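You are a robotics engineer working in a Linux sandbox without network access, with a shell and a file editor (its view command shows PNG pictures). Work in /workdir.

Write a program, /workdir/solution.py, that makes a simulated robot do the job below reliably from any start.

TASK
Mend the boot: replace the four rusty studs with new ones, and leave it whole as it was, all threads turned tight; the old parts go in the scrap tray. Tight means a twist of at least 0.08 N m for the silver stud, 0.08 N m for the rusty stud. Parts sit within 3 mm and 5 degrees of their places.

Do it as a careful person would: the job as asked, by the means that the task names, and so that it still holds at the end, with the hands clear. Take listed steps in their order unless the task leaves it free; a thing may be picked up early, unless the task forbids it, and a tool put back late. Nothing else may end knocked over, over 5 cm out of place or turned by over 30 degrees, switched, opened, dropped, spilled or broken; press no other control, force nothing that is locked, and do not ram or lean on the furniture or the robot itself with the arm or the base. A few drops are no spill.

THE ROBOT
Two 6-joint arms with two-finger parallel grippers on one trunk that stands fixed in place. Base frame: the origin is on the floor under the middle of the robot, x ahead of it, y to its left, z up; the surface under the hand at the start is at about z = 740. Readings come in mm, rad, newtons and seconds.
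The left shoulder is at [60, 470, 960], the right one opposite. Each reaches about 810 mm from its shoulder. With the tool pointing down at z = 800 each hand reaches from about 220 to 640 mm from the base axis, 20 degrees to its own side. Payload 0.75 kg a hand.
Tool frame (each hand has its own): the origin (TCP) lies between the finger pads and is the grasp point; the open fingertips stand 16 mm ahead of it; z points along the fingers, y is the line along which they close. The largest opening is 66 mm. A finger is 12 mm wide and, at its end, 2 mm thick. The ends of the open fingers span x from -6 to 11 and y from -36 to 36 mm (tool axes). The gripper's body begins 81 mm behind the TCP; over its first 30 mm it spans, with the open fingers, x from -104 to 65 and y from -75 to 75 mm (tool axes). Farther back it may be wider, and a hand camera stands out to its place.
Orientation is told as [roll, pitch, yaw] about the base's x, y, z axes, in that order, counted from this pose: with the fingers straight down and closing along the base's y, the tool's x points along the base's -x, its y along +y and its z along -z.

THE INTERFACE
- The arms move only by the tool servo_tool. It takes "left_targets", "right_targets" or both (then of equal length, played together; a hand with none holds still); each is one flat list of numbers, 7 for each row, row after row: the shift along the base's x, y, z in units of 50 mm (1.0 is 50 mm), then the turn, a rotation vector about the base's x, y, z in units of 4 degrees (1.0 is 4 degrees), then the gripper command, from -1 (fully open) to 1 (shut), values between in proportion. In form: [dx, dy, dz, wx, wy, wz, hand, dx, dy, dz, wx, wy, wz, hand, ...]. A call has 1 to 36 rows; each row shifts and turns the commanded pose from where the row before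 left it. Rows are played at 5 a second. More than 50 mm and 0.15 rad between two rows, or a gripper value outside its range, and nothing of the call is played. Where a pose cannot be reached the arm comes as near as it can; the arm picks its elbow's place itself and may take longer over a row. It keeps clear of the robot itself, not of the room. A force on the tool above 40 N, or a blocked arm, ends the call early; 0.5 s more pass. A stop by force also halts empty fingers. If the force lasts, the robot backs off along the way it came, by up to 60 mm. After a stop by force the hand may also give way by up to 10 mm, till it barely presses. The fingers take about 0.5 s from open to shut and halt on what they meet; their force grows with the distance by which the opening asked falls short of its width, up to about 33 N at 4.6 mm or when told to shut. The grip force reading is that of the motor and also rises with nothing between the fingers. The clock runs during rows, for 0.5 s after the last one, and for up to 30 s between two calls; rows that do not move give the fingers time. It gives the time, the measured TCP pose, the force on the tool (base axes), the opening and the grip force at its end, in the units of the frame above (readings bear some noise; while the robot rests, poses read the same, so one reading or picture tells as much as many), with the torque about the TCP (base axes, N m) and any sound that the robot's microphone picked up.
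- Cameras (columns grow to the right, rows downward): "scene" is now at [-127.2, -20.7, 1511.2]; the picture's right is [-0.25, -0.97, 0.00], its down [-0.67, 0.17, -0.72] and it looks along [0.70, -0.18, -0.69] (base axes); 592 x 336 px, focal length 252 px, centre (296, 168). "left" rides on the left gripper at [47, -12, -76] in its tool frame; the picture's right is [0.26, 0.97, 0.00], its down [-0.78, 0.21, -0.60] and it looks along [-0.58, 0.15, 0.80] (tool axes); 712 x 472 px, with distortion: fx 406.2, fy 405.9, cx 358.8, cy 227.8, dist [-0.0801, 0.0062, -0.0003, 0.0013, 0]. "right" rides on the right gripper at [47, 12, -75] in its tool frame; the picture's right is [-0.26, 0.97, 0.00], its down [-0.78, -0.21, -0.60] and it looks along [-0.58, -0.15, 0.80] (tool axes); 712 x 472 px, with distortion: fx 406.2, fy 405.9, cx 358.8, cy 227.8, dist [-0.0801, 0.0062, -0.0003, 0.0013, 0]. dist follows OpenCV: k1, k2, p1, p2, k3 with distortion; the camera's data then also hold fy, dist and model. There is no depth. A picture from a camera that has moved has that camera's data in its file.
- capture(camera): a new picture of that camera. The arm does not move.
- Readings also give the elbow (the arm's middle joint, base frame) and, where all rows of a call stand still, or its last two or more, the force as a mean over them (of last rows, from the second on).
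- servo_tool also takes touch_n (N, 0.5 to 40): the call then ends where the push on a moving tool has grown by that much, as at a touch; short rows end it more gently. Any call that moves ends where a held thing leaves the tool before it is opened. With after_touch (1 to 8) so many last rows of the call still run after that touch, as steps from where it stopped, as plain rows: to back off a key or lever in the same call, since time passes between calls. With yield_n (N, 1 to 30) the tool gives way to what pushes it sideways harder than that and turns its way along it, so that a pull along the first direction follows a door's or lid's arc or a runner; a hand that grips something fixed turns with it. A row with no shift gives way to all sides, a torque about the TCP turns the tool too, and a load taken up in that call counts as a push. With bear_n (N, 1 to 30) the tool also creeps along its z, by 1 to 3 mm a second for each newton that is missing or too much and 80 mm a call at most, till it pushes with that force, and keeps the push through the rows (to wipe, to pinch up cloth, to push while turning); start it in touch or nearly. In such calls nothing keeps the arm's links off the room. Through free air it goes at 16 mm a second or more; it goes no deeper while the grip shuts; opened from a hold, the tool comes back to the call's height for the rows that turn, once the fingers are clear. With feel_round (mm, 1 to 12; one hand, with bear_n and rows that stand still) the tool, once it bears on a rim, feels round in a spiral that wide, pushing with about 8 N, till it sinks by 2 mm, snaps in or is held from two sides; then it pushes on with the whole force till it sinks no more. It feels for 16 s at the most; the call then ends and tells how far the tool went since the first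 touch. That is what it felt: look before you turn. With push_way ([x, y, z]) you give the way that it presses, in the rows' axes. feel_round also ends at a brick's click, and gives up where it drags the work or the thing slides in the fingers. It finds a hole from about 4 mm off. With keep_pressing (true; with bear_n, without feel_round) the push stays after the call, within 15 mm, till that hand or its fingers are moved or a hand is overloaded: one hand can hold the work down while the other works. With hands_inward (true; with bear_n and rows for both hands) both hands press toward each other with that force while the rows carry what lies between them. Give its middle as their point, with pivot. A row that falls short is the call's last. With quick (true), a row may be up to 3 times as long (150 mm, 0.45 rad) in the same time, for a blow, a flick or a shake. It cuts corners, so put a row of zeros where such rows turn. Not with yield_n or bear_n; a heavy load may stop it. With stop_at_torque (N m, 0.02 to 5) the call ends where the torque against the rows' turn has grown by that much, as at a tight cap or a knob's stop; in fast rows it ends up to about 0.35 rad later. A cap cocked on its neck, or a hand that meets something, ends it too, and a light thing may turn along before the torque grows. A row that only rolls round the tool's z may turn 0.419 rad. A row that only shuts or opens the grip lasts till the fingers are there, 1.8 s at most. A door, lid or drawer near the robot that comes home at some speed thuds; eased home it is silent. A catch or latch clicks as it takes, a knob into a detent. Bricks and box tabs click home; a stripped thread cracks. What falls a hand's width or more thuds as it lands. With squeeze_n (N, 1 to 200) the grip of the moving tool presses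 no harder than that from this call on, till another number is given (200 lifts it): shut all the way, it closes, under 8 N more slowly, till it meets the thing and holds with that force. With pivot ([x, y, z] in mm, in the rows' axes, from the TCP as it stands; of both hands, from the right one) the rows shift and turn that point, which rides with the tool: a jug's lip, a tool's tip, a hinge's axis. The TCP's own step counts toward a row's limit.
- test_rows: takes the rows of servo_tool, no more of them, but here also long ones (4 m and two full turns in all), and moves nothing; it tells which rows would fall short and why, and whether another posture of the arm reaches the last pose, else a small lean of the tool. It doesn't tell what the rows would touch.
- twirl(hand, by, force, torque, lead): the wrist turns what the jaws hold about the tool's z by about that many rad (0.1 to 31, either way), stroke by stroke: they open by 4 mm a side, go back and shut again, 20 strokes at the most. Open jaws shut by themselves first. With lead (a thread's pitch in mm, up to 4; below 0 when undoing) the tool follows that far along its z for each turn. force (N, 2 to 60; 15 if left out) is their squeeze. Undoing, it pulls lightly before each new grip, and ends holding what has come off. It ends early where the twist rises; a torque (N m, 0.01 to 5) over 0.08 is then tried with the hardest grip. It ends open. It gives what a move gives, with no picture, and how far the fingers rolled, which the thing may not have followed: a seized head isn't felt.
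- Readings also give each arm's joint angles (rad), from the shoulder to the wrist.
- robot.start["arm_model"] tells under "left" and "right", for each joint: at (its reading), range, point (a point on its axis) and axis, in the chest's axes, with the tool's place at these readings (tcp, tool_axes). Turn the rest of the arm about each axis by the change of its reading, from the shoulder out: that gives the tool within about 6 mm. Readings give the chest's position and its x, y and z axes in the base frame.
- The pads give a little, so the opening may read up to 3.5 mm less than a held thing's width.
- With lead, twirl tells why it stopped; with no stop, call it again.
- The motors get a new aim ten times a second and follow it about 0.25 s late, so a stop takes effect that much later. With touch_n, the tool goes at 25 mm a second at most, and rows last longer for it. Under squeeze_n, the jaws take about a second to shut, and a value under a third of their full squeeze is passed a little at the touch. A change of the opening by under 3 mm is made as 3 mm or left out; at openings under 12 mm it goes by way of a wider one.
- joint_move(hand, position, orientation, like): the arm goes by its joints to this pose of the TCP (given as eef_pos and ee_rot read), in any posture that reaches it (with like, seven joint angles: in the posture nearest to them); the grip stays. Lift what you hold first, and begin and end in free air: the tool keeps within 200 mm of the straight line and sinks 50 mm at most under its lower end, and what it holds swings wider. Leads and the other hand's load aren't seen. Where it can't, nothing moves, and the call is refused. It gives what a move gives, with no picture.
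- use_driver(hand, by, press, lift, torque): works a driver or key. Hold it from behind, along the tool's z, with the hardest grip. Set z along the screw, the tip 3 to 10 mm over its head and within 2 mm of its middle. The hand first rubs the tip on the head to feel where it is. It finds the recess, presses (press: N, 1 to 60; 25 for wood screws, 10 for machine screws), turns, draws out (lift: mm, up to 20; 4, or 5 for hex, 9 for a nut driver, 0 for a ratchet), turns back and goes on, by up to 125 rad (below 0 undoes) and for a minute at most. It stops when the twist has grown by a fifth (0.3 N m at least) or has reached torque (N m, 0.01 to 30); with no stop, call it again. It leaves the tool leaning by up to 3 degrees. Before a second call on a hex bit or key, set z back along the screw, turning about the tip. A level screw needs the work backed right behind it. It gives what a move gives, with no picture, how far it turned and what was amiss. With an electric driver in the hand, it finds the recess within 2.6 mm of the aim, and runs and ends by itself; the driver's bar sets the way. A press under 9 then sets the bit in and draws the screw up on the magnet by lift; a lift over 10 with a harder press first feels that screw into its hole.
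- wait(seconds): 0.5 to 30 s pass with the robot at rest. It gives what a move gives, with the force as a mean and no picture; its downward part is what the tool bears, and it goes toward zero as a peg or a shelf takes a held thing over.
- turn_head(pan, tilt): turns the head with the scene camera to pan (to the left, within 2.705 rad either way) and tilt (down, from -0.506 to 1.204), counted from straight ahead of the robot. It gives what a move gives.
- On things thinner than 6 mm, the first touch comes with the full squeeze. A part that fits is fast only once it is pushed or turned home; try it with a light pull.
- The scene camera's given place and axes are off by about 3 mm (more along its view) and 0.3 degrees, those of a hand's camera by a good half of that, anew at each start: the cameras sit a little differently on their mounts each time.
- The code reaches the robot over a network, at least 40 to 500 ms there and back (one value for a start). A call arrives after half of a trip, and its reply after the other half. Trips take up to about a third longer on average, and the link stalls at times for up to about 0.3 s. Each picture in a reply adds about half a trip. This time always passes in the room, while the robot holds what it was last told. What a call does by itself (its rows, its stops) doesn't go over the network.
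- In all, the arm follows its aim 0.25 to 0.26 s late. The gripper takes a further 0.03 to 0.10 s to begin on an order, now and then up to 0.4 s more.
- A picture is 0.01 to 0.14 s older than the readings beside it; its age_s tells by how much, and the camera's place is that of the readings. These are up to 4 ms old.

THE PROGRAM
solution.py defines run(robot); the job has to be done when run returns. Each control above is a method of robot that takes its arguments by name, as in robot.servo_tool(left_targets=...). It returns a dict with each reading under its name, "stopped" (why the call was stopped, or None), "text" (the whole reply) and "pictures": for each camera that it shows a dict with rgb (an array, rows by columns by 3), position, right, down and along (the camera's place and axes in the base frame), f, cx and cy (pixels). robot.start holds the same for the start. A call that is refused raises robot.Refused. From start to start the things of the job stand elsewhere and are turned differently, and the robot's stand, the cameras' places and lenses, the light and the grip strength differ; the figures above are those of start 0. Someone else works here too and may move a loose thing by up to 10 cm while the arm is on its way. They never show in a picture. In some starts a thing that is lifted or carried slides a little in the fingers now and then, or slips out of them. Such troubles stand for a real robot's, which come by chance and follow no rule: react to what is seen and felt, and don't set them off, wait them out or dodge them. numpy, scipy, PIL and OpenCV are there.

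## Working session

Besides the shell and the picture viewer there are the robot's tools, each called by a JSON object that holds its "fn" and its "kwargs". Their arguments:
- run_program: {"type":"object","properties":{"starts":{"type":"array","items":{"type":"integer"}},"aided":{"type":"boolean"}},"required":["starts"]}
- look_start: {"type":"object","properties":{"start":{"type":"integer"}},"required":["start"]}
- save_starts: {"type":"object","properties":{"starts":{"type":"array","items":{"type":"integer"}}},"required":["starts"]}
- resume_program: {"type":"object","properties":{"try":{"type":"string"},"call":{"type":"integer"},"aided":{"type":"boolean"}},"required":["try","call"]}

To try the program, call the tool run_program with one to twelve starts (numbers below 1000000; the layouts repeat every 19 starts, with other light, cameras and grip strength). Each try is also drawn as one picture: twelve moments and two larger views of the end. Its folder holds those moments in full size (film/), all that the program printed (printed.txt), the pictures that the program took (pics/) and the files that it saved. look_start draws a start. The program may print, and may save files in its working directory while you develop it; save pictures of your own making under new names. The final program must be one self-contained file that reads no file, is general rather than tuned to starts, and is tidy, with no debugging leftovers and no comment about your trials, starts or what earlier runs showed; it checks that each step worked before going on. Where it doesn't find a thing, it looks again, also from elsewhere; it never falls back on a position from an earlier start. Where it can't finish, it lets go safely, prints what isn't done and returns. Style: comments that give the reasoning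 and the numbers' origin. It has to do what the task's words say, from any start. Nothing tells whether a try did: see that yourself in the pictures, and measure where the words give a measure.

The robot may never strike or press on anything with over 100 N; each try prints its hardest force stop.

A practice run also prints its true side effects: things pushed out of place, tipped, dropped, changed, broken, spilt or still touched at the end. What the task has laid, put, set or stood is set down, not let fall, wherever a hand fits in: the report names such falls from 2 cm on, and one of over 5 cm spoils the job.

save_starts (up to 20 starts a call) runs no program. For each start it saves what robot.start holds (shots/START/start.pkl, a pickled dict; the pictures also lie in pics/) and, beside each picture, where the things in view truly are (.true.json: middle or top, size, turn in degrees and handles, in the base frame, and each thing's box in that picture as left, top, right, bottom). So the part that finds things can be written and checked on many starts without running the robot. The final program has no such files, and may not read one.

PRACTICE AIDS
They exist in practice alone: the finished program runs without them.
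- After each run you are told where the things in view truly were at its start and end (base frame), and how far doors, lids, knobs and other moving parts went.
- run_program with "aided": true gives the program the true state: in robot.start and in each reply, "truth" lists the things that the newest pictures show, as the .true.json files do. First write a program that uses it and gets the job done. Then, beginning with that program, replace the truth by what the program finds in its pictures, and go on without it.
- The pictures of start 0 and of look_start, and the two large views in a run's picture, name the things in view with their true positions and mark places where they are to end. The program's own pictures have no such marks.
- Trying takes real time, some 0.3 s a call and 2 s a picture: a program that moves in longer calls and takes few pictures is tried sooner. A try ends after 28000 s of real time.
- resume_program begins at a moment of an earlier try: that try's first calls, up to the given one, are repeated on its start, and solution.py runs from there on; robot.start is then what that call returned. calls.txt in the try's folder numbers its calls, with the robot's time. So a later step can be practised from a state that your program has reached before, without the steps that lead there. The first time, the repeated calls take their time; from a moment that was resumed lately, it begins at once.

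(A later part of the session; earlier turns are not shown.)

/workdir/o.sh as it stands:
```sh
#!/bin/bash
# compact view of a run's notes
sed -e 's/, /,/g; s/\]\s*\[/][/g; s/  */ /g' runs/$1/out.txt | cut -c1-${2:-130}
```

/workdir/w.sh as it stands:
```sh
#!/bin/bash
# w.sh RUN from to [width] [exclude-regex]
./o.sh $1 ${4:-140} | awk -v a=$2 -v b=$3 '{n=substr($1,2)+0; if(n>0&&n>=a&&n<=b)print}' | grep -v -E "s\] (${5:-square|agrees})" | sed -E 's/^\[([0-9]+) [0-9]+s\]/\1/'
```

View /workdir/v/a.png

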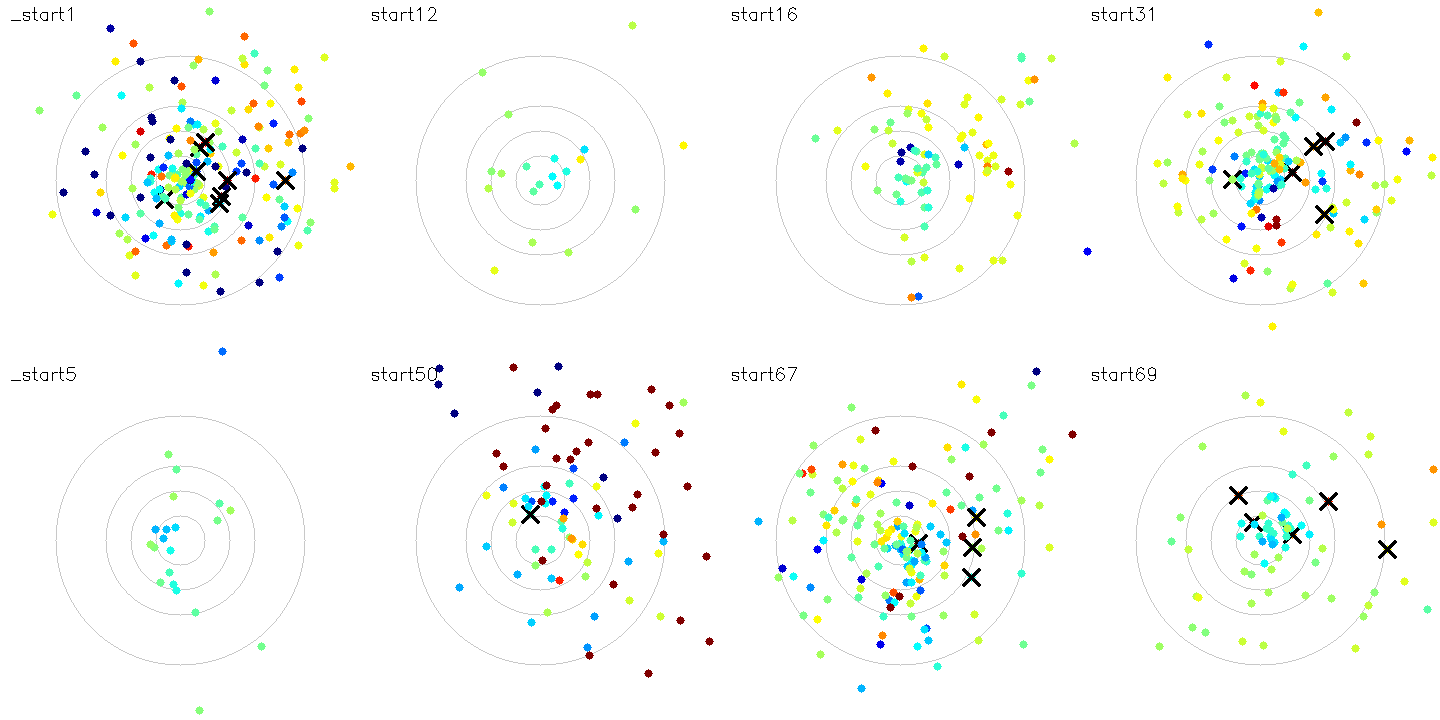

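```bash
cd /workdir && cat p/80_job.py
```

```text
# ---------------------------------------------------------------------------- the job
# A new stud has to come into the right hand tip first. A grip can tip it by up to 80 degrees, so
# it is set down and taken again until it leans at 39 degrees. These are the grips still needed
# (more near the limits), by the angle between its axis and the fingers and by its tilt when let go.
GRIPS_HELD = np.radians([0, 48, 58, 98, 108, 145, 180]), [1, 1.2, 2, 2.4, 3, 3.4, 4]
GRIPS_LAID = (np.radians([0, 20, 37, 41, 50, 66, 84, 92, 104, 116, 126, 150, 174, 180]),
              [1.6, 1, 0, 0, 1, 1.4, 1, 1, 2.4, 2, 2, 3.4, 3, 3])
WAYS = np.arange(24) * TURN / 24
ROLLS = np.array([1.25, 0, -1.25])             # rolling the hand carries its camera round a place
CLOSE, NEAR, WIDE = (150, 45), (190, 85), (280, 160)       # distance of the camera, and radius searched
SURE = 0.53                                    # chance matches of a stud's outline score less


class Job:
    """The boot is in the right arm's reach only, the new studs in the left's; they change hands on the table."""

    def __init__(self, robot):
        self.left, self.right = self.arms = Arm(robot, "left"), Arm(robot, "right")
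        self.boot, self.tray, self.block = None, Tray(), Block()
        self.clues = {"new": [], "rusty": []}  # where loose studs were last seen, laid or lost
        self.misfit = False                    # the stud in the right hand would not go in as it is held
        self.by_left = False                   # the tray is beyond the right arm's reach
        self.untraced = 0                      # rusty studs that have been searched for in vain
        self.ready = self.inspected = False

    def boxes(self):
        if self.boot is None:
            return ANYTHING
        return TRUNK + self.boot.boxes() + self.tray.boxes() + self.block.boxes()

    def seats(self, kind):
        return [seat for seat in self.boot.seats if seat.kind == kind and not seat.tight]

    @property
    def astray(self):
        """How many rusty studs are neither on the boot nor in the tray."""
        return 4 - len(self.seats("rusty")) - len(self.tray.contents)

    def park(self, arm):
        rest = frame(attitude(0, 0), arm.shoulder + [290, 0, 60])
        if norm((arm.pose - rest)[:3, 3]) > 40:
            travel(arm, rest, self.boxes(), rest=0)
        arm.in_step = False                    # a stop of the other arm changes this one's aim too

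    def other(self, arm):
        return self.left if arm is self.right else self.right

    def use(self, arm):
        self.park(self.other(arm))
        return arm

    def find_tray(self, arm):
        self.tray.find(arm, [(x, y) for x in (540, 400, 660) for y in (0, -150, 150)], self.boxes())

    def set_up(self):
        self.boot = self.boot or Boot(self.use(self.right))
        boxes = self.boxes() + [box((550, 200), 0, 330, 400, Tray.RIM)]
        view = self.block.find(self.use(self.left), [(x, y) for x in (550, 400) for y in (180, 380, 0)], boxes)
        if len(plate_holes(view)) < 2:
            raise Trouble("the holes of the stud block were not found")
        views = calibrate(view, plate_holes, PLATE, boxes)[1]
        self.block.label[:] = 0
        self.block.update(views)
        if self.tray.update(views) < 0.8:
            self.find_tray(self.left)
        self.ready = True

    # ---- looking for loose studs
    def survey(self, arm, kind, place, distance, radius, rolls):
        rolls = sorted(rolls, key=lambda roll: -roll * arm.joints[5] * arm.sense[5])
        boxes = self.boxes() + (ANYTHING if distance == WIDE[0] and abs(place[1]) > 400 else []) # other things stand out there
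        views = [view for roll in rolls if (view := look_at(arm, place + 10 * UP, boxes, distance, -0.2, roll))]
        self.tray.update(views)
        if arm is self.left:
            self.block.update(views)
        found = find_studs(views, kind, place, radius, self.boxes())
        scrap = [stud.carried(inverse(self.tray.pose)) for stud in found if kind == "rusty" and self.tray.holds(stud)]
        if len(scrap) >= len(self.tray.contents):
            self.tray.contents = scrap[:4 - len(self.seats("rusty"))]
        note("survey", arm.side, kind, place.round(), distance, [v.n for v in views], *[(s.centre.round().tolist(), round(np.degrees(angle_between(s.axis, UP))), round(float(s.score), 2)) for s in found])
        return found

    def nearer_arm(self, place):
        return self.left if place[1] > 60 or (place[1] > -40 and place[0] > 440) else self.right

    def sweep(self, last):
        """Places to search, with distance and radius: round the last one, all over the table, and
        then more closely, since a stud beside the tray or the block shows from one side only."""
        def by_distance(places):
            return sorted(places[::2], key=lambda place: norm(place - last))
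        wide = [(place, *WIDE) for place in [last] + by_distance(lattice((300, 680), (-680, 680), (TABLE, TABLE), 200))]
        near = [(place, *NEAR) for place in by_distance(lattice((300, 700), (-400, 400), (TABLE, TABLE), 105))]
        return wide[:5] + near[:12] + wide[5:] + near[12:]

    def locate(self, kind):
        """Look closely at each clue, and sweep the table for more. Gives an arm and the studs that
        it sees there, the best first."""
        clues, doubts = self.clues[kind], []
        sweep = self.sweep(np.r_[(clues[0] if clues else self.block.place)[:2], TABLE])
        for attempt in range(120):
            rolls = ROLLS + (0, 0.6, -0.6)[attempt % 3]
            if kind == "rusty" and not self.astray:
                clues.clear()
                raise Mishap("the missing rusty stud lies in the tray after all")
            if not (clues or sweep):
                break
            place, distance, radius = (clues.pop(0), *CLOSE) if clues else sweep.pop(0)
            arm = self.left if kind == "rusty" and self.by_left and attempt == 0 else self.nearer_arm(place)
            found = [stud for stud in self.survey(self.use(arm), kind, place, distance, radius, rolls)
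                     if kind == "new" or not self.tray.holds(stud)]
            if distance == CLOSE[0] and found and found[0].score > SURE:
                return arm, found
            for stud in found:                 # a doubtful one gets two close looks at the most
                if stud.score > SURE or sum(norm(stud.centre - other) < 20 for other in doubts) < 2:
                    clues.append(np.r_[stud.centre[:2], TABLE])
                    doubts.append(stud.centre)
        if kind == "new":
            raise Trouble("a new stud was not found")
        self.untraced = self.astray            # the rest of the job can still be done
        raise Mishap("a rusty stud was not found")

    # ---- the steps
    def fetch(self, kind):
        arm, (stud, *others) = self.locate(kind)
        clues, place = self.clues[kind], np.r_[stud.centre[:2], SOLE if stud.centre[2] > SOLE else TABLE]
        clues[:] = [clue for clue in clues if all(norm((clue - seen.centre)[:2]) > 15 for seen in [stud] + others)]
        clues += [np.r_[other.centre[:2], TABLE] for other in others if other.score > SURE] + [place]
        wanted = self.seats("empty")[0].plan() if kind == "new" else None

        def cost_of(axis):
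            if kind == "rusty":
                return min(5 * abs(axis[1]), 1)
            if arm is self.right and angle_between(axis, wanted) < 0.7 * ASKEW:
                return 4 * angle_between(axis, wanted) - 1.2 - 0.3 * min(len(arm.tried), 8)
            return min(np.interp(angle_between(axis, -UP), *GRIPS_HELD) + 40 * axis[1] ** 2, 4.2)
        boxes = self.boxes() + [other.box() for other in others if other.score > SURE]
        plan = plan_pick(arm, stud, boxes, cost_of)
        self.misfit = False
        pick(arm, stud, plan, boxes)
        clues.pop()

    def hover(self, arm, plan, boxes):
        """Bring the held stud over its place, and make sure that the tray has not been moved meanwhile."""
        goal = plan[1]
        travel(arm, shifted(goal, 40 * way_out(goal)), boxes)
        if not self.tray.agrees(arm.look()):
            before = self.tray.place
            self.find_tray(arm)
            if norm((self.tray.place - before) * [1, 1, 60]) > 8:
                raise Mishap("the tray has been moved")
            travel(arm, shifted(goal, 40 * way_out(goal)), boxes)

    def last_grip_costs(self, place, boxes):
        """For each of the WAYS in which a new stud may lean here: how hard it is to take it tip first."""
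        seat, costs = self.seats("empty")[0], []
        for way in WAYS:
            attitudes = attitude(way, seat.tilt - RESTS[1]), attitude(way + np.pi, seat.tilt + RESTS[1])
            options = [(0, frame(axes, place + 9 * UP, GRIP), 27) for axes in attitudes]
            costs.append(min(cheapest(self.right, options, boxes)[0] / 3, 0.9))
        return np.mean([np.roll(costs, steps) for steps in range(-2, 3)], axis=0)      # it may roll a little

    def lay_down(self, arm):
        """Set the held stud on a free spot between the arms, turned so that the next grip is easy."""
        kind, plans = arm.held.kind, []
        taker = self.right if kind == "new" else self.other(arm)
        boxes = self.boxes() + [box(clue, 0, 25, 25, TABLE + 30) for clues in self.clues.values() for clue in clues]

        def crowding(place):
            around = clearance(place[None] + 200 * UP, [each[:5] + [TABLE + 200] for each in boxes])
            return (max(80 - around, 0) / 50) ** 2 + max(norm((place - taker.shoulder)[:2]) - 545, 0) / 100 + abs(place[0] - 350) / 500
        for place in sorted(lattice((290, 380), (-50, 50), (TABLE, TABLE), 26)[::2], key=crowding)[:5]:
            onward = self.last_grip_costs(place, boxes) if kind == "new" else 0 * WAYS

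            def cost_of(axis):
                return np.interp(angle_between(axis, UP), *GRIPS_LAID) + onward[int(round(bearing(axis) / WAYS[1]))]
            plans.append(plan_put(arm, [(crowding(place), place)], boxes, cost_of))
        plan = min(plans, key=lambda each: each[0])
        if plan[0] >= BARRED:
            raise Trouble("there is no room to set a stud down")
        place = np.r_[carry(plan[1], arm.held.centre)[:2], TABLE]
        self.hover(arm, plan, boxes)
        put(arm, plan)
        self.clues[kind].insert(0, place)

    def scrap(self, arm):
        """Set the held rusty stud down in the tray, or pass it to the other arm if that is too far."""
        tray = self.tray
        if tray.seen_by is not arm:
            self.find_tray(arm)
        boxes = self.boxes() + [stud.carried(tray.pose).box() for stud in tray.contents]
        places = [(0.02 * abs(own[:2]).max() + sum(0.3 * max(27 - norm((own - stud.centre)[:2]), 0) for stud in tray.contents),
                   carry(tray.pose, own)) for own in lattice((-36, 36), (-36, 36), (tray.FLOOR - tray.RIM,) * 2, 15)[::2]]
        plan = plan_put(arm, places, boxes, lambda axis: 0.5 * abs(angle_between(axis, UP) - RESTS[1:]).min())
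        self.by_left = arm is self.right and plan[0] > 5
        if self.by_left or plan[0] >= BARRED:
            return self.lay_down(arm)
        self.hover(arm, plan, boxes)
        put(arm, plan)
        self.count_scrap(arm)

    def count_scrap(self, arm):
        """A stud can hide behind the tray's near wall, so the other arm looks too if one is missing."""
        self.tray.contents = []
        for looker, rolls in ((arm, ROLLS), (arm, (2.0, 0.7, -0.7, -2.0)), (self.other(arm), ROLLS)):
            if self.astray:
                self.survey(self.use(looker), "rusty", np.r_[self.tray.place[:2], TABLE], *NEAR, rolls)
        self.untraced = min(self.untraced, self.astray)

    def step(self):
        """Do what the state of things calls for next; says whether there was anything to do."""
        arm = self.left if self.left.held else self.right
        if not self.ready:
            self.set_up()
        elif arm.held and arm.held.kind == "rusty":
            self.scrap(arm)
        elif arm.held:
            seat = self.seats("empty")[0]
            if arm is self.left or self.misfit or not arm.held.score or angle_between(arm.held.axis, seat.plan()) > 1.5 * ASKEW:
                self.lay_down(arm)
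                if self.misfit:
                    self.boot.locate()
            else:
                self.misfit = True
                seat.start(self.boxes())
                seat.screw_home(self.boxes())
        elif self.seats("new"):
            self.boot.locate()
            self.seats("new")[0].screw_home(self.boxes())
        elif self.astray > self.untraced:
            self.fetch("rusty")
        elif self.seats("empty"):
            self.fetch("new")
        elif self.seats("rusty"):
            self.left.tried, self.right.tried = [], []
            self.find_tray(self.use(self.right))
            self.boot.locate()
            max(self.seats("rusty"), key=lambda seat: norm(seat.home - arm.shoulder)).unscrew(self.boxes())
        elif not self.inspected:
            self.inspect()
        else:
            return False
        return True

    def inspect(self):
        """A last look at tray and boot; a stud that does not show as seated is tried once more."""
        self.count_scrap(self.use(self.nearer_arm(self.tray.place)))
        self.use(self.right)
        for seat, score in zip(self.boot.seats, self.boot.locate()):
            seat.tight = score > 0.5
        self.inspected = True

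    def free(self, arm):
        """Let go of anything but a loose stud, and rise clear."""
        if not arm.held and arm.opening < CLEAR_GAP - 5:
            arm.open(CLEAR_GAP)
        if clearance(carry(arm.pose, finger_points(arm.gap)), self.boxes()) < 25:
            arm.move(shifted(arm.pose, 35 * UP), 8)

    def recover(self, mishap):
        """Free the hands, and note where to look for what has fallen."""
        for arm in self.arms:
            self.free(arm)
        if isinstance(mishap, Dropped):
            under = [np.r_[mishap.place[:2], level] for level in (SOLE, TABLE)]
            self.clues[mishap.kind][:0] = [place for place in under if distances(place, self.boxes()) < 20]
            if mishap.kind == "rusty":
                self.count_scrap(self.use(self.nearer_arm(self.tray.place)))

    def work(self):
        mishap = None
        for _ in range(150):                   # the job takes about 40 steps
            try:
                if mishap:
                    self.recover(mishap)
                mishap = None
                if not self.step():
                    return
            except Mishap as error:
                print(f"Looking again: {error}.")
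                note("MISHAP", error)
                mishap = error
        raise Trouble("too much went wrong")

    def withdraw(self):
        """Set down what is still held, and take both hands away."""
        for arm in sorted(self.arms, key=lambda arm: arm.pose[2, 3]):
            with contextlib.suppress(Trouble, Mishap):
                self.free(arm)
                if arm.held:
                    self.lay_down(arm)
            with contextlib.suppress(Mishap):
                self.park(arm)

    def report(self):
        if self.boot is None:
            return "No stud has been replaced."
        rusty, empty, loose = (len(self.seats(kind)) for kind in ("rusty", "empty", "new"))
        return (f"New studs tight: {4 - rusty - empty - loose}, not tight: {loose}; empty seats: {empty}; "
                f"rusty studs in the tray: {len(self.tray.contents)}, on the boot: {rusty}, elsewhere: {self.astray}.")


def run(robot):
    job = Job(robot)
    try:
        job.work()
    except (Trouble, robot.Refused) as trouble:
        print(f"Not finished: {trouble}.")
    job.withdraw()
    print(job.report())
```

```bash
cd /workdir && cat p/35_room.py p/70_hand.py
```

```text
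# ---------------------------------------------------------------------------- keeping clear
def box(centre, yaw, half_length, half_width, top):
    """An obstacle that stands on the table."""
    return [centre[0], centre[1], yaw, half_length, half_width, top]


def lattice(x, y, z, step=18):
    return np.array(list(itertools.product(*(np.linspace(a, b, int((b - a) / step) + 2) for a, b in (x, y, z)))))


# Crossbar, hand camera, the bracket opposite it, and the wrist; from the task and from pictures.
BODY = np.vstack([lattice((-25, 33), (-75, 75), (-110, -81), 30), lattice((30, 65), (-30, 30), (-100, -72), 30),
                  lattice((-104, -55), (-23, 23), (-130, -85), 30), lattice((-35, 35), (-35, 35), (-230, -130), 50)])


def finger_points(gap):
    corners = np.array([finger_corners(back, side, gap) for side in (-1, 1) for back in (0, 5, 11, 18, 28, 40, 52, 66)])
    return np.vstack([corners.reshape(-1, 3), corners[:, :2].mean(1), corners[:, 2:].mean(1)])


def distances(points, boxes):
    """Each point's distance from the table or the nearest box; below 0 inside."""
    least = points[..., 2] - TABLE
    for x, y, yaw, half_length, half_width, top in boxes:
        own = (points - [x, y, top]) @ about_z(yaw)
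        outside = np.array([abs(own[..., 0]) - half_length, abs(own[..., 1]) - half_width, own[..., 2]])
        least = np.minimum(least, norm(np.maximum(outside, 0), axis=0) + np.minimum(outside.max(0), 0))
    return least


def clearance(points, boxes):
    return distances(points, boxes).min(-1)


def travel(arm, goal, boxes, margin=25.0, rest=2):
    """Swing to the goal by the lowest way that keeps the margin, or what the two ends leave of it."""
    arm.get_in_step()
    start, hand = arm.pose, np.vstack([finger_points(max(arm.gap, arm.opening)), BODY])
    need = min(margin, *(clearance(carry(end, hand), boxes) - 2 for end in (start, goal)))
    for height in min(start[2, 3], goal[2, 3]) + np.arange(0, 300, 25):
        ends = [shifted(end, max(height - end[2, 3], 0) * UP) for end in (start, goal)]
        stops = [start] + ends + [goal]
        path = [q for a, b in zip(stops, stops[1:]) if not np.allclose(a, b) for q in arm.swing(a, b)]
        if all(clearance(carry(arm.true_pose(q), hand), boxes) >= need for q in path):
            return arm.follow(path or [arm.joints], rest=rest, quick=True)
    raise Mishap("no free way for the arm")


def viewpoint(arm, target, distance, tilt=0.0, roll=0.0, side=0.0):
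    """The tool pose whose camera looks at the target, tilted further where the reach needs it."""
    ray = unit([0, -0.4, 1]) if arm.held else UP       # shut fingers leave only the picture's top free
    for more in np.arange(0, 1.0, 0.1):
        outward = bearing(target - arm.shoulder)
        axes = turn(direction(np.pi / 2, outward) * side) @ attitude(outward, tilt + more, roll)
        pose = frame(axes, target, carry(arm.mount, distance * ray))
        if arm.room(pose, bend=0.7) > 0:
            return pose
    return None


def look_at(arm, target, boxes, distance, *angles):
    """A picture of the target, from farther off where the hand needs room; None if out of reach."""
    hand = np.vstack([finger_points(FULL_GAP), BODY])
    for more in range(0, 200, 20):
        pose = viewpoint(arm, target, distance + more, *angles)
        if pose is not None and clearance(carry(pose, hand), boxes) > 0.15 * distance:
            travel(arm, pose, boxes)
            if not arm.held and arm.opening < FULL_GAP:
                arm.open(FULL_GAP)
            return arm.look()
    return None


# ---------------------------------------------------------------------------- picking up and setting down
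GRIP = np.array([3.35, 0.0, 12.5])     # where a stud is pinched: mid-pad, 3.5 mm short of the fingers' end
BARRED = 9.0                           # costs count in grips; a plan that costs this much is not tried
ASKEW = 0.1                            # how far a stud may lie off the wanted angle in the fingers


def hand_attitudes(azimuth, pitch_step):
    """Tool axes all round, with their cost: pitched as far as the table allows, and leaning sideways."""
    return [(about_z(azimuth + yaw) @ turn([lean, 0, 0]) @ attitude(0, pitch), abs(lean) + 0.15 * pitch ** 2)
            for yaw in np.arange(48) * TURN / 48 for lean in (0, -0.2, 0.2, -0.4, 0.4)
            for pitch in np.arange(-0.66, 0.92, pitch_step)]


def cheapest(arm, options, boxes):
    """Of (cost, pose, opening) the best that the arm reaches, counting tight room as a cost too.

    Grips that have been tried cost a little more each time, so that none is repeated for ever."""
    best = (BARRED, None, None)
    for cost, pose, opening in sorted(options, key=lambda option: option[0]):
        if cost >= best[0]:
            break
        if arm.room(pose, bend=0.35) > 0 and arm.room(shifted(pose, 25 * UP), bend=0.3) > -0.1:
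            joints, fingers = arm.joints_for(pose), carry(pose, finger_points(opening))
            near = min(clearance(fingers, boxes), clearance(fingers + 12 * way_out(pose), boxes))
            cost += (np.interp(near, [-4, 0, 1.5, 3, 6], [2 * BARRED, 3, 0.8, 0.15, 0])
                     + np.interp(clearance(carry(pose, BODY), boxes), [0, 10, 20], [2 * BARRED, 0.6, 0])
                     + 4 * max(0.6 + KINK - joints[2], 0) + max(abs(joints[5]) - 2.6, 0)
                     + 0.3 * sum(norm((pose - other)[:3] / [1, 1, 1, 50]) < 0.6 for other in arm.tried))
            best = min(best, (cost, pose, opening), key=lambda option: option[0])
    return best


def way_out(pose):
    """The steepest way up that keeps a stud midway between the fingers."""
    return unit(UP - pose[2, 1] * pose[:3, 1])


def plan_pick(arm, stud, boxes, cost_of):
    """cost_of rates the stud's axis in the tool. Flat pads hold a stud any way round, so a grip
    that is not across the barrel will do to fetch one from a corner or from the edge of the reach."""
    surface, options = stud.surface() - stud.centre, []
    afloat = stud.surface()[:, 2].min() - TABLE
    afloat = afloat * (afloat < 4) * UP        # a stud on the table shows how high that lies in this arm's map
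    for axes, cost in hand_attitudes(bearing(stud.axis), 0.06):
        own = surface @ axes
        weights = np.exp(np.outer([1, -1], own[:, 1]) / 0.7)          # the pads give by about that much
        touches = weights @ own / weights.sum(1, keepdims=True)
        middle = np.r_[touches[:, :2].mean(0), max(touches[:, 2].mean(), touches[:, 2].max() - 1)]
        cost += cost_of(stud.axis @ axes) + 0.1 * norm(np.ptp(touches, axis=0)[::2])
        for shallower in (0, 1.5):
            pose = frame(axes, stud.centre - afloat, GRIP + shallower * UP - middle)
            options.append((cost + 0.5 * shallower, pose, np.ptp(own[:, 1]) + 9))
    cost, pose, opening = cheapest(arm, options, boxes)
    if cost >= BARRED:
        raise Mishap("a stud lies where the fingers cannot get at it")
    return cost, shifted(pose, afloat), opening


def pick(arm, stud, plan, boxes):
    cost, goal, arm.opening = plan
    note("pick", arm.side, stud.kind, stud.centre, np.degrees(angle_between(stud.axis, UP)), stud.score, "cost", cost, "axis", stud.axis @ goal[:3, :3], "up", goal[2, :3], nearest_truth(stud.centre))
    travel(arm, shifted(goal, 42 * way_out(goal)), boxes + [stud.box()], rest=1)
    for _ in range(3):                         # a last look takes out what the readings are off by here
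        arm.move(shifted(goal, 22 * way_out(goal)), 8, rest=2)
        view = arm.look()
        seen, score = spot(view, LOOSE[stud.kind], stud.centre, 12.0, stud.axis)
        step = view.on_level(view.pixels(seen), stud.centre[2])[0] - stud.centre
        note("  aim", step, score, in_sight(view, stud.centre, boxes))
        if score < 0.35:
            if in_sight(view, stud.centre, boxes):
                raise Mishap("a stud is no longer where it was seen")
            break
        ray = unit(stud.centre - view.camera[:3, 3])
        step -= (ray[2] > -0.7) * ray * (ray @ step)                  # a flat look tells nothing along its line
        stud.centre, goal = stud.centre + step, shifted(goal, step)
        if norm(step) < 3:
            break
    arm.move(shifted(goal, 8 * way_out(goal)), 6)
    trim = arm.trim
    arm.move(goal, 3)
    miss = arm.settle(goal, 1.3)
    held = stud.carried(inverse(arm.pose))
    arm.tried.append(goal)
    # A stud that is pinched hard, or by the fingers' very end, can shoot away.
    if miss > 4 or held.centre[2] > FINGERTIP + 0.5 or arm.shut(15) < 12:
        note("  no grip", miss, arm.gap, held.centre, arm.push)
        arm.trim = trim
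        arm.tried.append(goal)
        raise Mishap("the fingers did not get round a stud")
    note("  grip", miss, arm.gap, held.centre, arm.push)
    arm.held = held
    arm.move(shifted(arm.pose, 25 * way_out(goal)), 6, rest=2)
    check_grip(arm.look())


def check_grip(view):
    """Measure the held stud's pose in the tool; says whether it is seen to be held across its barrel."""
    held, loose = view.arm.held, 1.0
    if abs(held.axis[1]) < 0.35 and view.gap < 18.0:                  # the pads have squared it up
        held, loose = Stud(held.kind, held.centre * [1, 0, 1], held.axis * [1, 0, 1]), 0.1
    patches, slack, play = [Patch(view, held.centre, in_hand=True)], np.array([1.5, 0.3, 1.5]), np.array([0.1, 0.1 * loose])
    guesses = [Stud(held.kind, held.centre, about_y(pitch) @ held.axis) for pitch in (0, -0.3, 0.3)]
    fits = [fit_stud(patches, fit_stud(patches, guess, slack, play, True), slack / 3, play / 3) for guess in guesses]
    best = max(fits, key=lambda fit: fit.score - 0.3 * angle_between(fit.axis, held.axis))
    ray = unit(best.centre - view.arm.mount[:3, 3])
    best.centre -= 0.75 * ray * (ray @ (best.centre - held.centre))    # one picture tells the distance only roughly
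    note("  in hand", held.centre, held.axis, "->", best.centre, best.axis, best.score, view.gap, "tilt", np.degrees(angle_between(view.tool[:3, :3] @ best.axis, UP)), nearest_truth(carry(view.tool, GRIP)))
    view.arm.held = best if best.score > 0.4 else Stud(held.kind, held.centre, held.axis)
    return best.score > 0.4 and abs(best.axis[1]) < 0.15


def plan_put(arm, places, boxes, cost_of):
    """cost_of rates the stud's axis as it will lie; places are (cost, point on the support)."""
    surface, options = arm.held.surface() - arm.held.centre, []
    for axes, cost in hand_attitudes(0, 0.03 if len(places) == 1 else 0.12):
        cost, height = cost + cost_of(axes @ arm.held.axis), -(surface @ axes[2]).min()
        options += [(cost + more, frame(axes, place + height * UP, arm.held.centre), arm.gap + 10) for more, place in places]
    return cheapest(arm, options, boxes)


def put(arm, plan):
    """From above the planned pose: sink until the stud touches, then let go and rise."""
    cost, goal, opening = plan
    arm.move(shifted(goal, 6 * way_out(goal)), 6)
    arm.feel(-14, 4.2)
    note("put", arm.side, "cost", cost, arm.held.carried(arm.pose).centre, np.degrees(angle_between(arm.held.carried(arm.pose).axis, UP)), (arm.pose - goal)[:3, 3], "up", goal[2, :3])
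    arm.held = None
    gap = arm.shut(2)                          # pads that spring back at once can flick the stud away
    arm.open(gap + 3.5)
    arm.open(opening)
    arm.move(shifted(arm.pose, 30 * way_out(goal)), 6, rest=0, learn=0)
```

```bash
cd /workdir && ./w.sh 027_start12 298 345 150 "square|agrees|feel" | head -40; echo; ./w.sh 027_start5 288 340 150 "square|agrees|feel" | head -24; echo; grep -h MISHAP runs/027_start5/out.txt | cut -d' ' -f3- | cut -c1-70 | sort | uniq -c
```

```text
298 PECK 0 3.5 [1.63,0.81,-2.89] 0.89 ok
300 sight [2.79,5.53,2.0] 0.24 h 0.0 n 6.24 ('s',[570,-276,900],177,7)
300 MISHAP a seat of the boot is not where it was
301 STOP servo_tool stopped in row 12 (right hand): the held thing left the tool; the commanded pose is now the measured one
301 MISHAP a new stud has slipped away
310 survey right new [360.0,-56.0,740.0] 150 [306,308,310]
319 survey left new [653.0,176.0,740.0] 150 [315,317,319] ([653.0,177.0,757.0],44,0.79)
319 pick left new [653.2,176.71,756.81] 44.01 0.79 cost 3.33 axis [0.99,-0.09,-0.15] up [0.61,0.0,-0.79] ('s',[648,161,757],-76,43)
322 aim [0.12,0.05,0.0] 0.87 True
326 grip 1.07 17.5 [3.46,-0.7,11.73] 4.45
328 in hand [3.46,-0.0,11.73][0.99,-0.0,-0.15] -> [2.69,0.35,11.96][0.97,0.04,-0.24] 0.91 17.5 tilt 38.23 ('s',[647,163,781],-79,40)
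336 MISHAP the tray has been moved
345 put left cost 0.29 [358.38,-23.92,748.95] 39.93 [0.9,1.07,0.02] up [0.59,0.0,-0.81]

288 PECK 3.5 3.5 [-0.46,3.42,-3.95] 7.45 ok
290 sight [4.73,1.52,-1.62] 0.26 h 0.0 n 6.46 ('s',[541,-172,876],-172,0)
290 MISHAP a seat of the boot is not where it was
292 STOP servo_tool stopped in row 5 (right hand): the held thing left the tool; the commanded pose is now the measured one
292 MISHAP a new stud has slipped away
301 survey right new [546.0,-183.0,861.0] 150 [297,299,301] ([553.0,-174.0,876.0],3,1.07)
301 pick right new [553.41,-174.38,875.95] 2.52 1.07 cost -1.4 axis [-0.14,-0.0,-0.99] up [-0.18,0.0,-0.98] ('s',[546,-169,876],-174,0)
304 aim [0.15,-0.09,0.0] 1.18 True
309 grip 0.65 17.2 [3.32,-0.18,13.25] 0.89
310 STOP servo_tool stopped in row 9 (right hand): the held thing left the tool; the commanded pose is now the measured one
310 MISHAP a new stud has slipped away
319 survey right new [554.0,-174.0,861.0] 150 [315,317,319] ([553.0,-175.0,876.0],2,1.01)
319 pick right new [553.28,-174.82,876.15] 2.19 1.01 cost -1.59 axis [-0.14,-0.01,-0.99] up [-0.18,0.0,-0.98] ('s',[546,-170,876],-175,0)
322 aim [-0.32,-0.02,0.0] 1.21 True
325 grip 1.13 17.0 [2.67,0.75,12.19] -1.45
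326 STOP servo_tool stopped in row 9 (right hand): the held thing left the tool; the commanded pose is now the measured one
326 MISHAP a new stud has slipped away
335 survey right new [553.0,-175.0,861.0] 150 [331,333,335] ([552.0,-174.0,876.0],2,1.0)
335 pick right new [552.19,-174.46,876.22] 1.58 1.0 cost -1.9 axis [-0.13,0.02,-0.99] up [-0.12,0.0,-0.99] ('s',[545,-169,876],-176,0)
338 aim [0.62,0.34,0.0] 1.19 True

      3 MISHAP a new stud has slipped away
     33 MISHAP a seat of the boot is not where it was
      1 MISHAP the fingers did not get round a stud
      1 MISHAP the tray has been moved
```

```bash
cd /workdir && cat p/50_boot.py
```

```text
# ---------------------------------------------------------------------------- the boot
def seated_rust(view):
    """Rust spots that have the darker sole round them, and a seated stud's outline."""
    found, circle = [], direction(np.pi / 2, np.arange(25))
    for pixel in rust_spots(view, SEAT + 2):
        point = view.on_level(pixel, SEAT + 2)[0]
        nearer = unit(view.camera[:3, 3] - point)
        own, round_it = sample(view.smooth[..., 0], view.pixels(point + np.array([4 * circle, 17 * circle - 12 * UP])))
        if (np.percentile(round_it, 30) < 0.9 * np.median(own)
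                and max(spot(view, SEATED["rusty"], point + nearer * step)[1] for step in (-15, 0, 15)) > 0.7):
            found.append(pixel)
    return found


class Boot:
    """Finds the boot and calibrates the right arm on its four rusty studs."""

    def __init__(self, arm):
        self.arm = arm
        view, pixels = self.search()
        marks, views = calibrate(view, lambda v: pixels if v is view else rust_spots(v, SEAT + 2), SEAT + 2, ANYTHING)
        survey = Survey(arm, marks - 2 * UP)
        for view in views:                     # outlines are sharper marks than patches of colour
            found = {i: spot(view, SEATED["rusty"], mark) for i, mark in enumerate(survey.marks) if view.shows(mark) > 0.9}
            good = [i for i in found if found[i][1] > 0.75]
            survey.add(view, good, [view.pixels(found[i][0]) for i in good])
        if len(survey.sightings) < 4:
            raise Mishap("the boot's studs did not show in enough pictures")
        survey.solve()
        note("boot", survey.solve(), np.degrees(arm.offsets), arm.rise, survey.marks[:, :2], [len(s[1]) for s in survey.sightings])
        self.seats = [Seat(arm, mark) for mark in survey.marks]
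        self.pattern = survey.marks - survey.marks.mean(0)

    def search(self):
        arm = self.arm
        view = arm.look()
        places = [arm.shoulder + direction(np.pi / 2, way) * far for far in (480, 330, 620) for way in (0.5, 1.0, 0.0)]
        for attempt in range(14):
            pixels = seated_rust(view)
            if len(pixels) == 4 and attempt:
                return view, pixels
            near = len(pixels) and attempt % 3 < 2
            target = view.on_level(pixels, SEAT).mean(0) if near else np.r_[places[attempt % len(places)][:2], SEAT]
            view = look_at(arm, target, ANYTHING, 290, -0.3, 0.4 * (attempt % 3 - 1)) or view
        raise Trouble("the boot's four rusty studs were not found")

    @property
    def homes(self):
        return np.array([seat.home for seat in self.seats])

    def boxes(self):
        """Stand, boot and studs. The nearest pair is the heel's; the sound studs mirror the other two."""
        homes = self.homes
        a, b = min(itertools.combinations(homes, 2), key=lambda pair: norm(pair[0] - pair[1]))
        heel, along = (a + b) / 2, unit(homes.mean(0) - (a + b) / 2)
        middle, yaw = heel + 90 * along, bearing(along)
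        sound = [2 * (heel + along * ((home - heel) @ along)) - home for home in homes if norm(home - heel) > 50]
        return ([box(middle, yaw, 125, 77, TABLE + 7), box(middle, yaw, 130, 53, SOLE)]
                + [box(home, yaw, 10, 10, SEAT + 12) for home in sound]
                + [box(seat.home, yaw, 10, 10, SEAT + (-4 if seat.kind == "empty" else 12)) for seat in self.seats])

    def locate(self):
        """Find the boot again from above: it creeps under the strokes, and it may have been moved."""
        middle = self.homes.mean(0)
        for attempt in range(10):
            target = middle + 90 * (attempt > 1) * direction(np.pi / 2, 2.4 * attempt)
            view = look_at(self.arm, target, self.boxes() + TRUNK, 280, -0.3, (0, 0.6, -0.6)[attempt % 3])
            if view is None:
                continue
            homes = self.match(view, 225 if attempt else 135)
            scores = [spot(view, SEATED[seat.kind], home + seat.height * UP)[1] for seat, home in zip(self.seats, homes)]
            note("locate", np.array(scores, float), (homes - self.homes)[:, :2].round())
            if sorted(scores)[1] > 0.5:
                for seat, home in zip(self.seats, homes):
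                    seat.centre[:2] = home[:2]
                self.pattern = homes - homes.mean(0)
                return scores
        raise Trouble("the boot was not found again")

    def match(self, view, reach):
        """The places of the four seats, shifted and turned together, that fit the picture best."""
        middle, step = self.homes.mean(0), 1.5
        line = np.arange(-reach, reach, step)
        grid = middle + np.dstack([*np.meshgrid(line, line, indexing="ij"), np.zeros((len(line),) * 2)])
        maps = {seat.kind: np.zeros(grid.shape[:2]) for seat in self.seats}
        for i, j in itertools.product(range(0, len(line), 10), repeat=2):
            cell = grid[i:i + 10, j:j + 10].reshape(-1, 3)
            if view.shows(cell.mean(0)):
                patch = Patch(view, cell.mean(0), 7)
                for kind, scores in maps.items():
                    scores[i:i + 10, j:j + 10] = patch.score(SEATED[kind], cell, UP, soft=True).reshape(10, 10)
        maps = {kind: scores + cv2.dilate(scores, None) for kind, scores in maps.items()}

        def best_shift(yaw):
            spokes = self.pattern @ about_z(yaw).T
            total = sum(np.roll(maps[seat.kind], -np.rint(spoke[:2] / step).astype(int), (0, 1))
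                        for seat, spoke in zip(self.seats, spokes))
            return total.max(), grid.reshape(-1, 3)[total.argmax()] + spokes
        return max(map(best_shift, np.arange(-1.2, 1.2, 0.01)), key=lambda fit: fit[0])[1]
```

```bash
cd /workdir && for d in runs/025_* runs/024_*; do echo -n "$(grep -c MISHAP $d/out.txt) "; done; echo; cat ed.py; cat src/dev.py src/guard.py src/e10.py; cat p/10_geometry.py
```

```text
2 0 0 0 3 1 0 0 0 0 2 0 0 2 1 3 1 0 0 3 0 0 2 0 
def sub(f,a,b):
    import glob;f=glob.glob(f'p/{f}*')[0] if f[0].isdigit() else f
    s=open(f).read();assert a in s,(f,a);open(f,'w').write(s.replace(a,b))
def between(f,a,b,new):
    import glob;f=glob.glob(f'p/{f}*')[0] if f[0].isdigit() else f
    s=open(f).read();i=s.index(a);j=s.index(b,i) if b else len(s);open(f,'w').write(s[:i]+new+s[j:])

# ======== dev only
import pickle, time
np.set_printoptions(precision=2, suppress=True, linewidth=200)
LOG = []; STATE = {'n': 0, 't': 0}
def note(*a): print(f"[{STATE['n']} {STATE['t']:.0f}s]", *[round(float(x), 2) if isinstance(x, (float, np.floating)) else (x.round(2).tolist() if isinstance(x, np.ndarray) else x) for x in a])
def save(): pickle.dump(LOG, open('log.pkl', 'wb'))
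class Spy:
    def __init__(s, r): s.r = r; s.start = r.start; s.Refused = r.Refused
    def __getattr__(s, k):
        def f(**kw):
            STATE['n'] += 1; r = getattr(s.r, k)(**kw); STATE['t'] = r.get('time_s', STATE['t'])
            if r.get('truth') and k == 'capture': STATE['truth'] = r['truth']
            LOG.append(dict(n=STATE['n'], call=k, kw={a: (len(b) // 7 if a.endswith('targets') else b) for a, b in kw.items()}, r={a: b for a, b in r.items() if a not in ('pictures', 'arm_model') and (a != 'truth' or k == 'capture')}))
            if r.get('stopped'): note('STOP', k, r['stopped'])
            extra = [l for l in r['text'].split('\n') if 'sound' in l.lower() or 'heard' in l.lower()]
            if extra: note('SOUND', extra)
            return r
        return f
_look = Arm.look
def _l(s):
    v = _look(s); v.n = STATE['n']; LOG[-1]['cal'] = (s.offsets.copy(), s.rise, s.mount.copy(), s.gap, s.given_mount); v.truth = STATE.get('truth'); return v
Arm.look = _l
def note_lag(A, last, heading, free, path): LOG[-1].update(side=A.side, cmd=A.command.copy(), q=A.joints, want=last, heading=heading, free=free, trim=A.trim.copy(), steps=len(path), run=abs(path[-1] - path[max(len(path) - 4, 0)]))
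def show(A, t=''):
    T = A.pose; note(t, carry(T, [3, 0, 16]), 'tilt', np.degrees(T[:2, 2]), 'F', A.reading('wrist_force'), A.reading('wrist_torque'), 'gap', A.gap, float(A.reading('grip_force')))
def tr(kind='stud'):
    return [(t['name'][0], t['centre'], t['yaw'], t['tilt']) for t in STATE.get('truth') or [] if t['name'].endswith(kind)]
_run0 = run
def run(robot): _run0(Spy(robot))
def nearest_truth(p):
    T = tr()
    if not T: return None
    t = min(T, key=lambda t: norm(np.array(t[1]) - p)); return (t[0], [int(v) for v in t[1]], int(t[2]), t[3])
def peek(arm):
    if not STATE.get('truth'): return ''
    arm.look(); return nearest_truth(carry(arm.pose, GRIP))

_run=run
def run(robot):
    import signal,threading,os,sys,traceback,time
    limit=int(globals().get('LIMIT',600))
    def boom(*a): raise KeyboardInterrupt('watchdog')
    t=threading.Timer(limit+30,lambda:(sys.stdout.flush(),os._exit(3)));t.daemon=True;t.start()
    try: signal.signal(signal.SIGALRM,boom);signal.alarm(limit)
    except Exception as e: print('no alarm',e)
    t0=time.time();out=sys.stdout;sys.stdout=open('out.txt','w',buffering=1)
    try: _run(robot)
    except BaseException: traceback.print_exc(file=sys.stdout);print(traceback.format_exc()[-40:],file=out)
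    finally:
        try: signal.alarm(0)
        except Exception: pass
        t.cancel();save();sys.stdout=out;print('real s',round(time.time()-t0),'cpu',round(time.process_time()))
LIMIT=4500
"""Replace the four rusty studs of an upturned football boot with the four new ones.

Lengths are in mm, angles in rad; a pose is a 4 x 4 matrix.
"""
import contextlib
import itertools

import cv2
import numpy as np
from scipy.optimize import least_squares
from scipy.spatial.transform import Rotation

# ---------------------------------------------------------------------------- the things
TABLE = 740.0                  # from the task
SOLE = TABLE + 121.0           # heights on the boot's stand, measured in pictures
SEAT = SOLE + 10.0             # the middle of a seated stud's barrel

# Outlines as (radius, height over the barrel's middle), measured in close pictures.
STEM = [(2.5, -9.4), (2.5, -4.0)]
BOSS = [(10.5, -10.0), (10.5, -4.0)]
BARREL = [(9.15, -4.0), (9.15, 4.0), (6.9, 5.5)]
NEW_TIP = [(4.8, 11.6)]
WORN_TIP = [(6.3, 7.8)]
SOCKET = [(10.0, -4.0), (4.4, -4.0), (2.55, -4.0)]     # the boss's top, its brass insert and the hole


class Trouble(Exception):
    """The job cannot go on."""


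class Mishap(Exception):
    """A step did not work; after a fresh look it may."""


class Dropped(Mishap):
    def __init__(self, kind, place):
        super().__init__(f"a {kind} stud has slipped away")
        self.kind, self.place = kind, place


# ---------------------------------------------------------------------------- geometry
UP = np.array([0.0, 0.0, 1.0])
DOWNWARD = np.diag([-1.0, 1.0, -1.0])      # the tool's axes at roll = pitch = yaw = 0
norm, inverse = np.linalg.norm, np.linalg.inv


def unit(v):
    return np.asarray(v, float) / (norm(v, axis=-1, keepdims=True) + 1e-12)


def wrap(angle, period=2 * np.pi):
    return (angle + period / 2) % period - period / 2


def bearing(v):
    return np.arctan2(v[1], v[0])


def direction(tilt, azimuth):
    """Unit vector(s) that lean by tilt from the vertical toward azimuth."""
    tilt, azimuth = np.broadcast_arrays(tilt, azimuth)
    return np.stack([np.sin(tilt) * np.cos(azimuth), np.sin(tilt) * np.sin(azimuth), np.cos(tilt)], -1)


def turn(vector):
    return cv2.Rodrigues(np.asarray(vector, float))[0]


def turn_vector(matrix):
    return Rotation.from_matrix(matrix[:3, :3]).as_rotvec()


def angle_between(a, b):
    return np.arccos(np.clip(a @ b, -1, 1))


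def turn_between(a, b):
    return turn(unit(np.cross(a, b)) * angle_between(a, b))


def about_y(angle):
    c, s = np.cos(angle), np.sin(angle)
    return np.array([[c, 0, s], [0, 1, 0], [-s, 0, c]])


def about_z(angle):
    c, s = np.cos(angle), np.sin(angle)
    return np.array([[c, -s, 0], [s, c, 0], [0, 0, 1]])


def frame(axes, point, inner=(0, 0, 0)):
    """The pose with these axes whose own point `inner` lies at `point`."""
    pose = np.eye(4)
    pose[:3, :3], pose[:3, 3] = axes, point - axes @ inner
    return pose


def carry(pose, points):
    return np.asarray(points, float) @ pose[:3, :3].T + pose[:3, 3]


def shifted(pose, step):
    return frame(pose[:3, :3], pose[:3, 3] + step)


def blend(a, b, share):
    spin = turn_vector(b @ inverse(a))
    return frame(turn(spin * share) @ a[:3, :3], a[:3, 3] + (b - a)[:3, 3] * share)


def attitude(azimuth, tilt, roll=0.0):
    """Tool axes with the fingers leaning toward azimuth; roll 0 has the camera underneath."""
    return about_z(azimuth) @ about_y(-tilt) @ DOWNWARD @ about_z(roll)


def climb(score, guess, spread, rounds=7, count=150):
    """Maximise a score that is too rough for gradients by the cross-entropy method."""
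    dice = np.random.default_rng(0)
    guess, cover = np.array(guess, float), np.diag(np.square(spread))
    for _ in range(rounds):
        root = np.linalg.cholesky(cover + 1e-12 * np.eye(len(guess)))
        trials = guess + dice.standard_normal((count, len(guess))) @ root.T
        steps = trials[np.argsort(-score(trials))[:count // 8]] - guess
        cover = 0.25 * cover + 0.75 * steps.T @ steps / len(steps)
        guess = guess + steps.mean(0)
    return guess, score(guess[None])[0]
```

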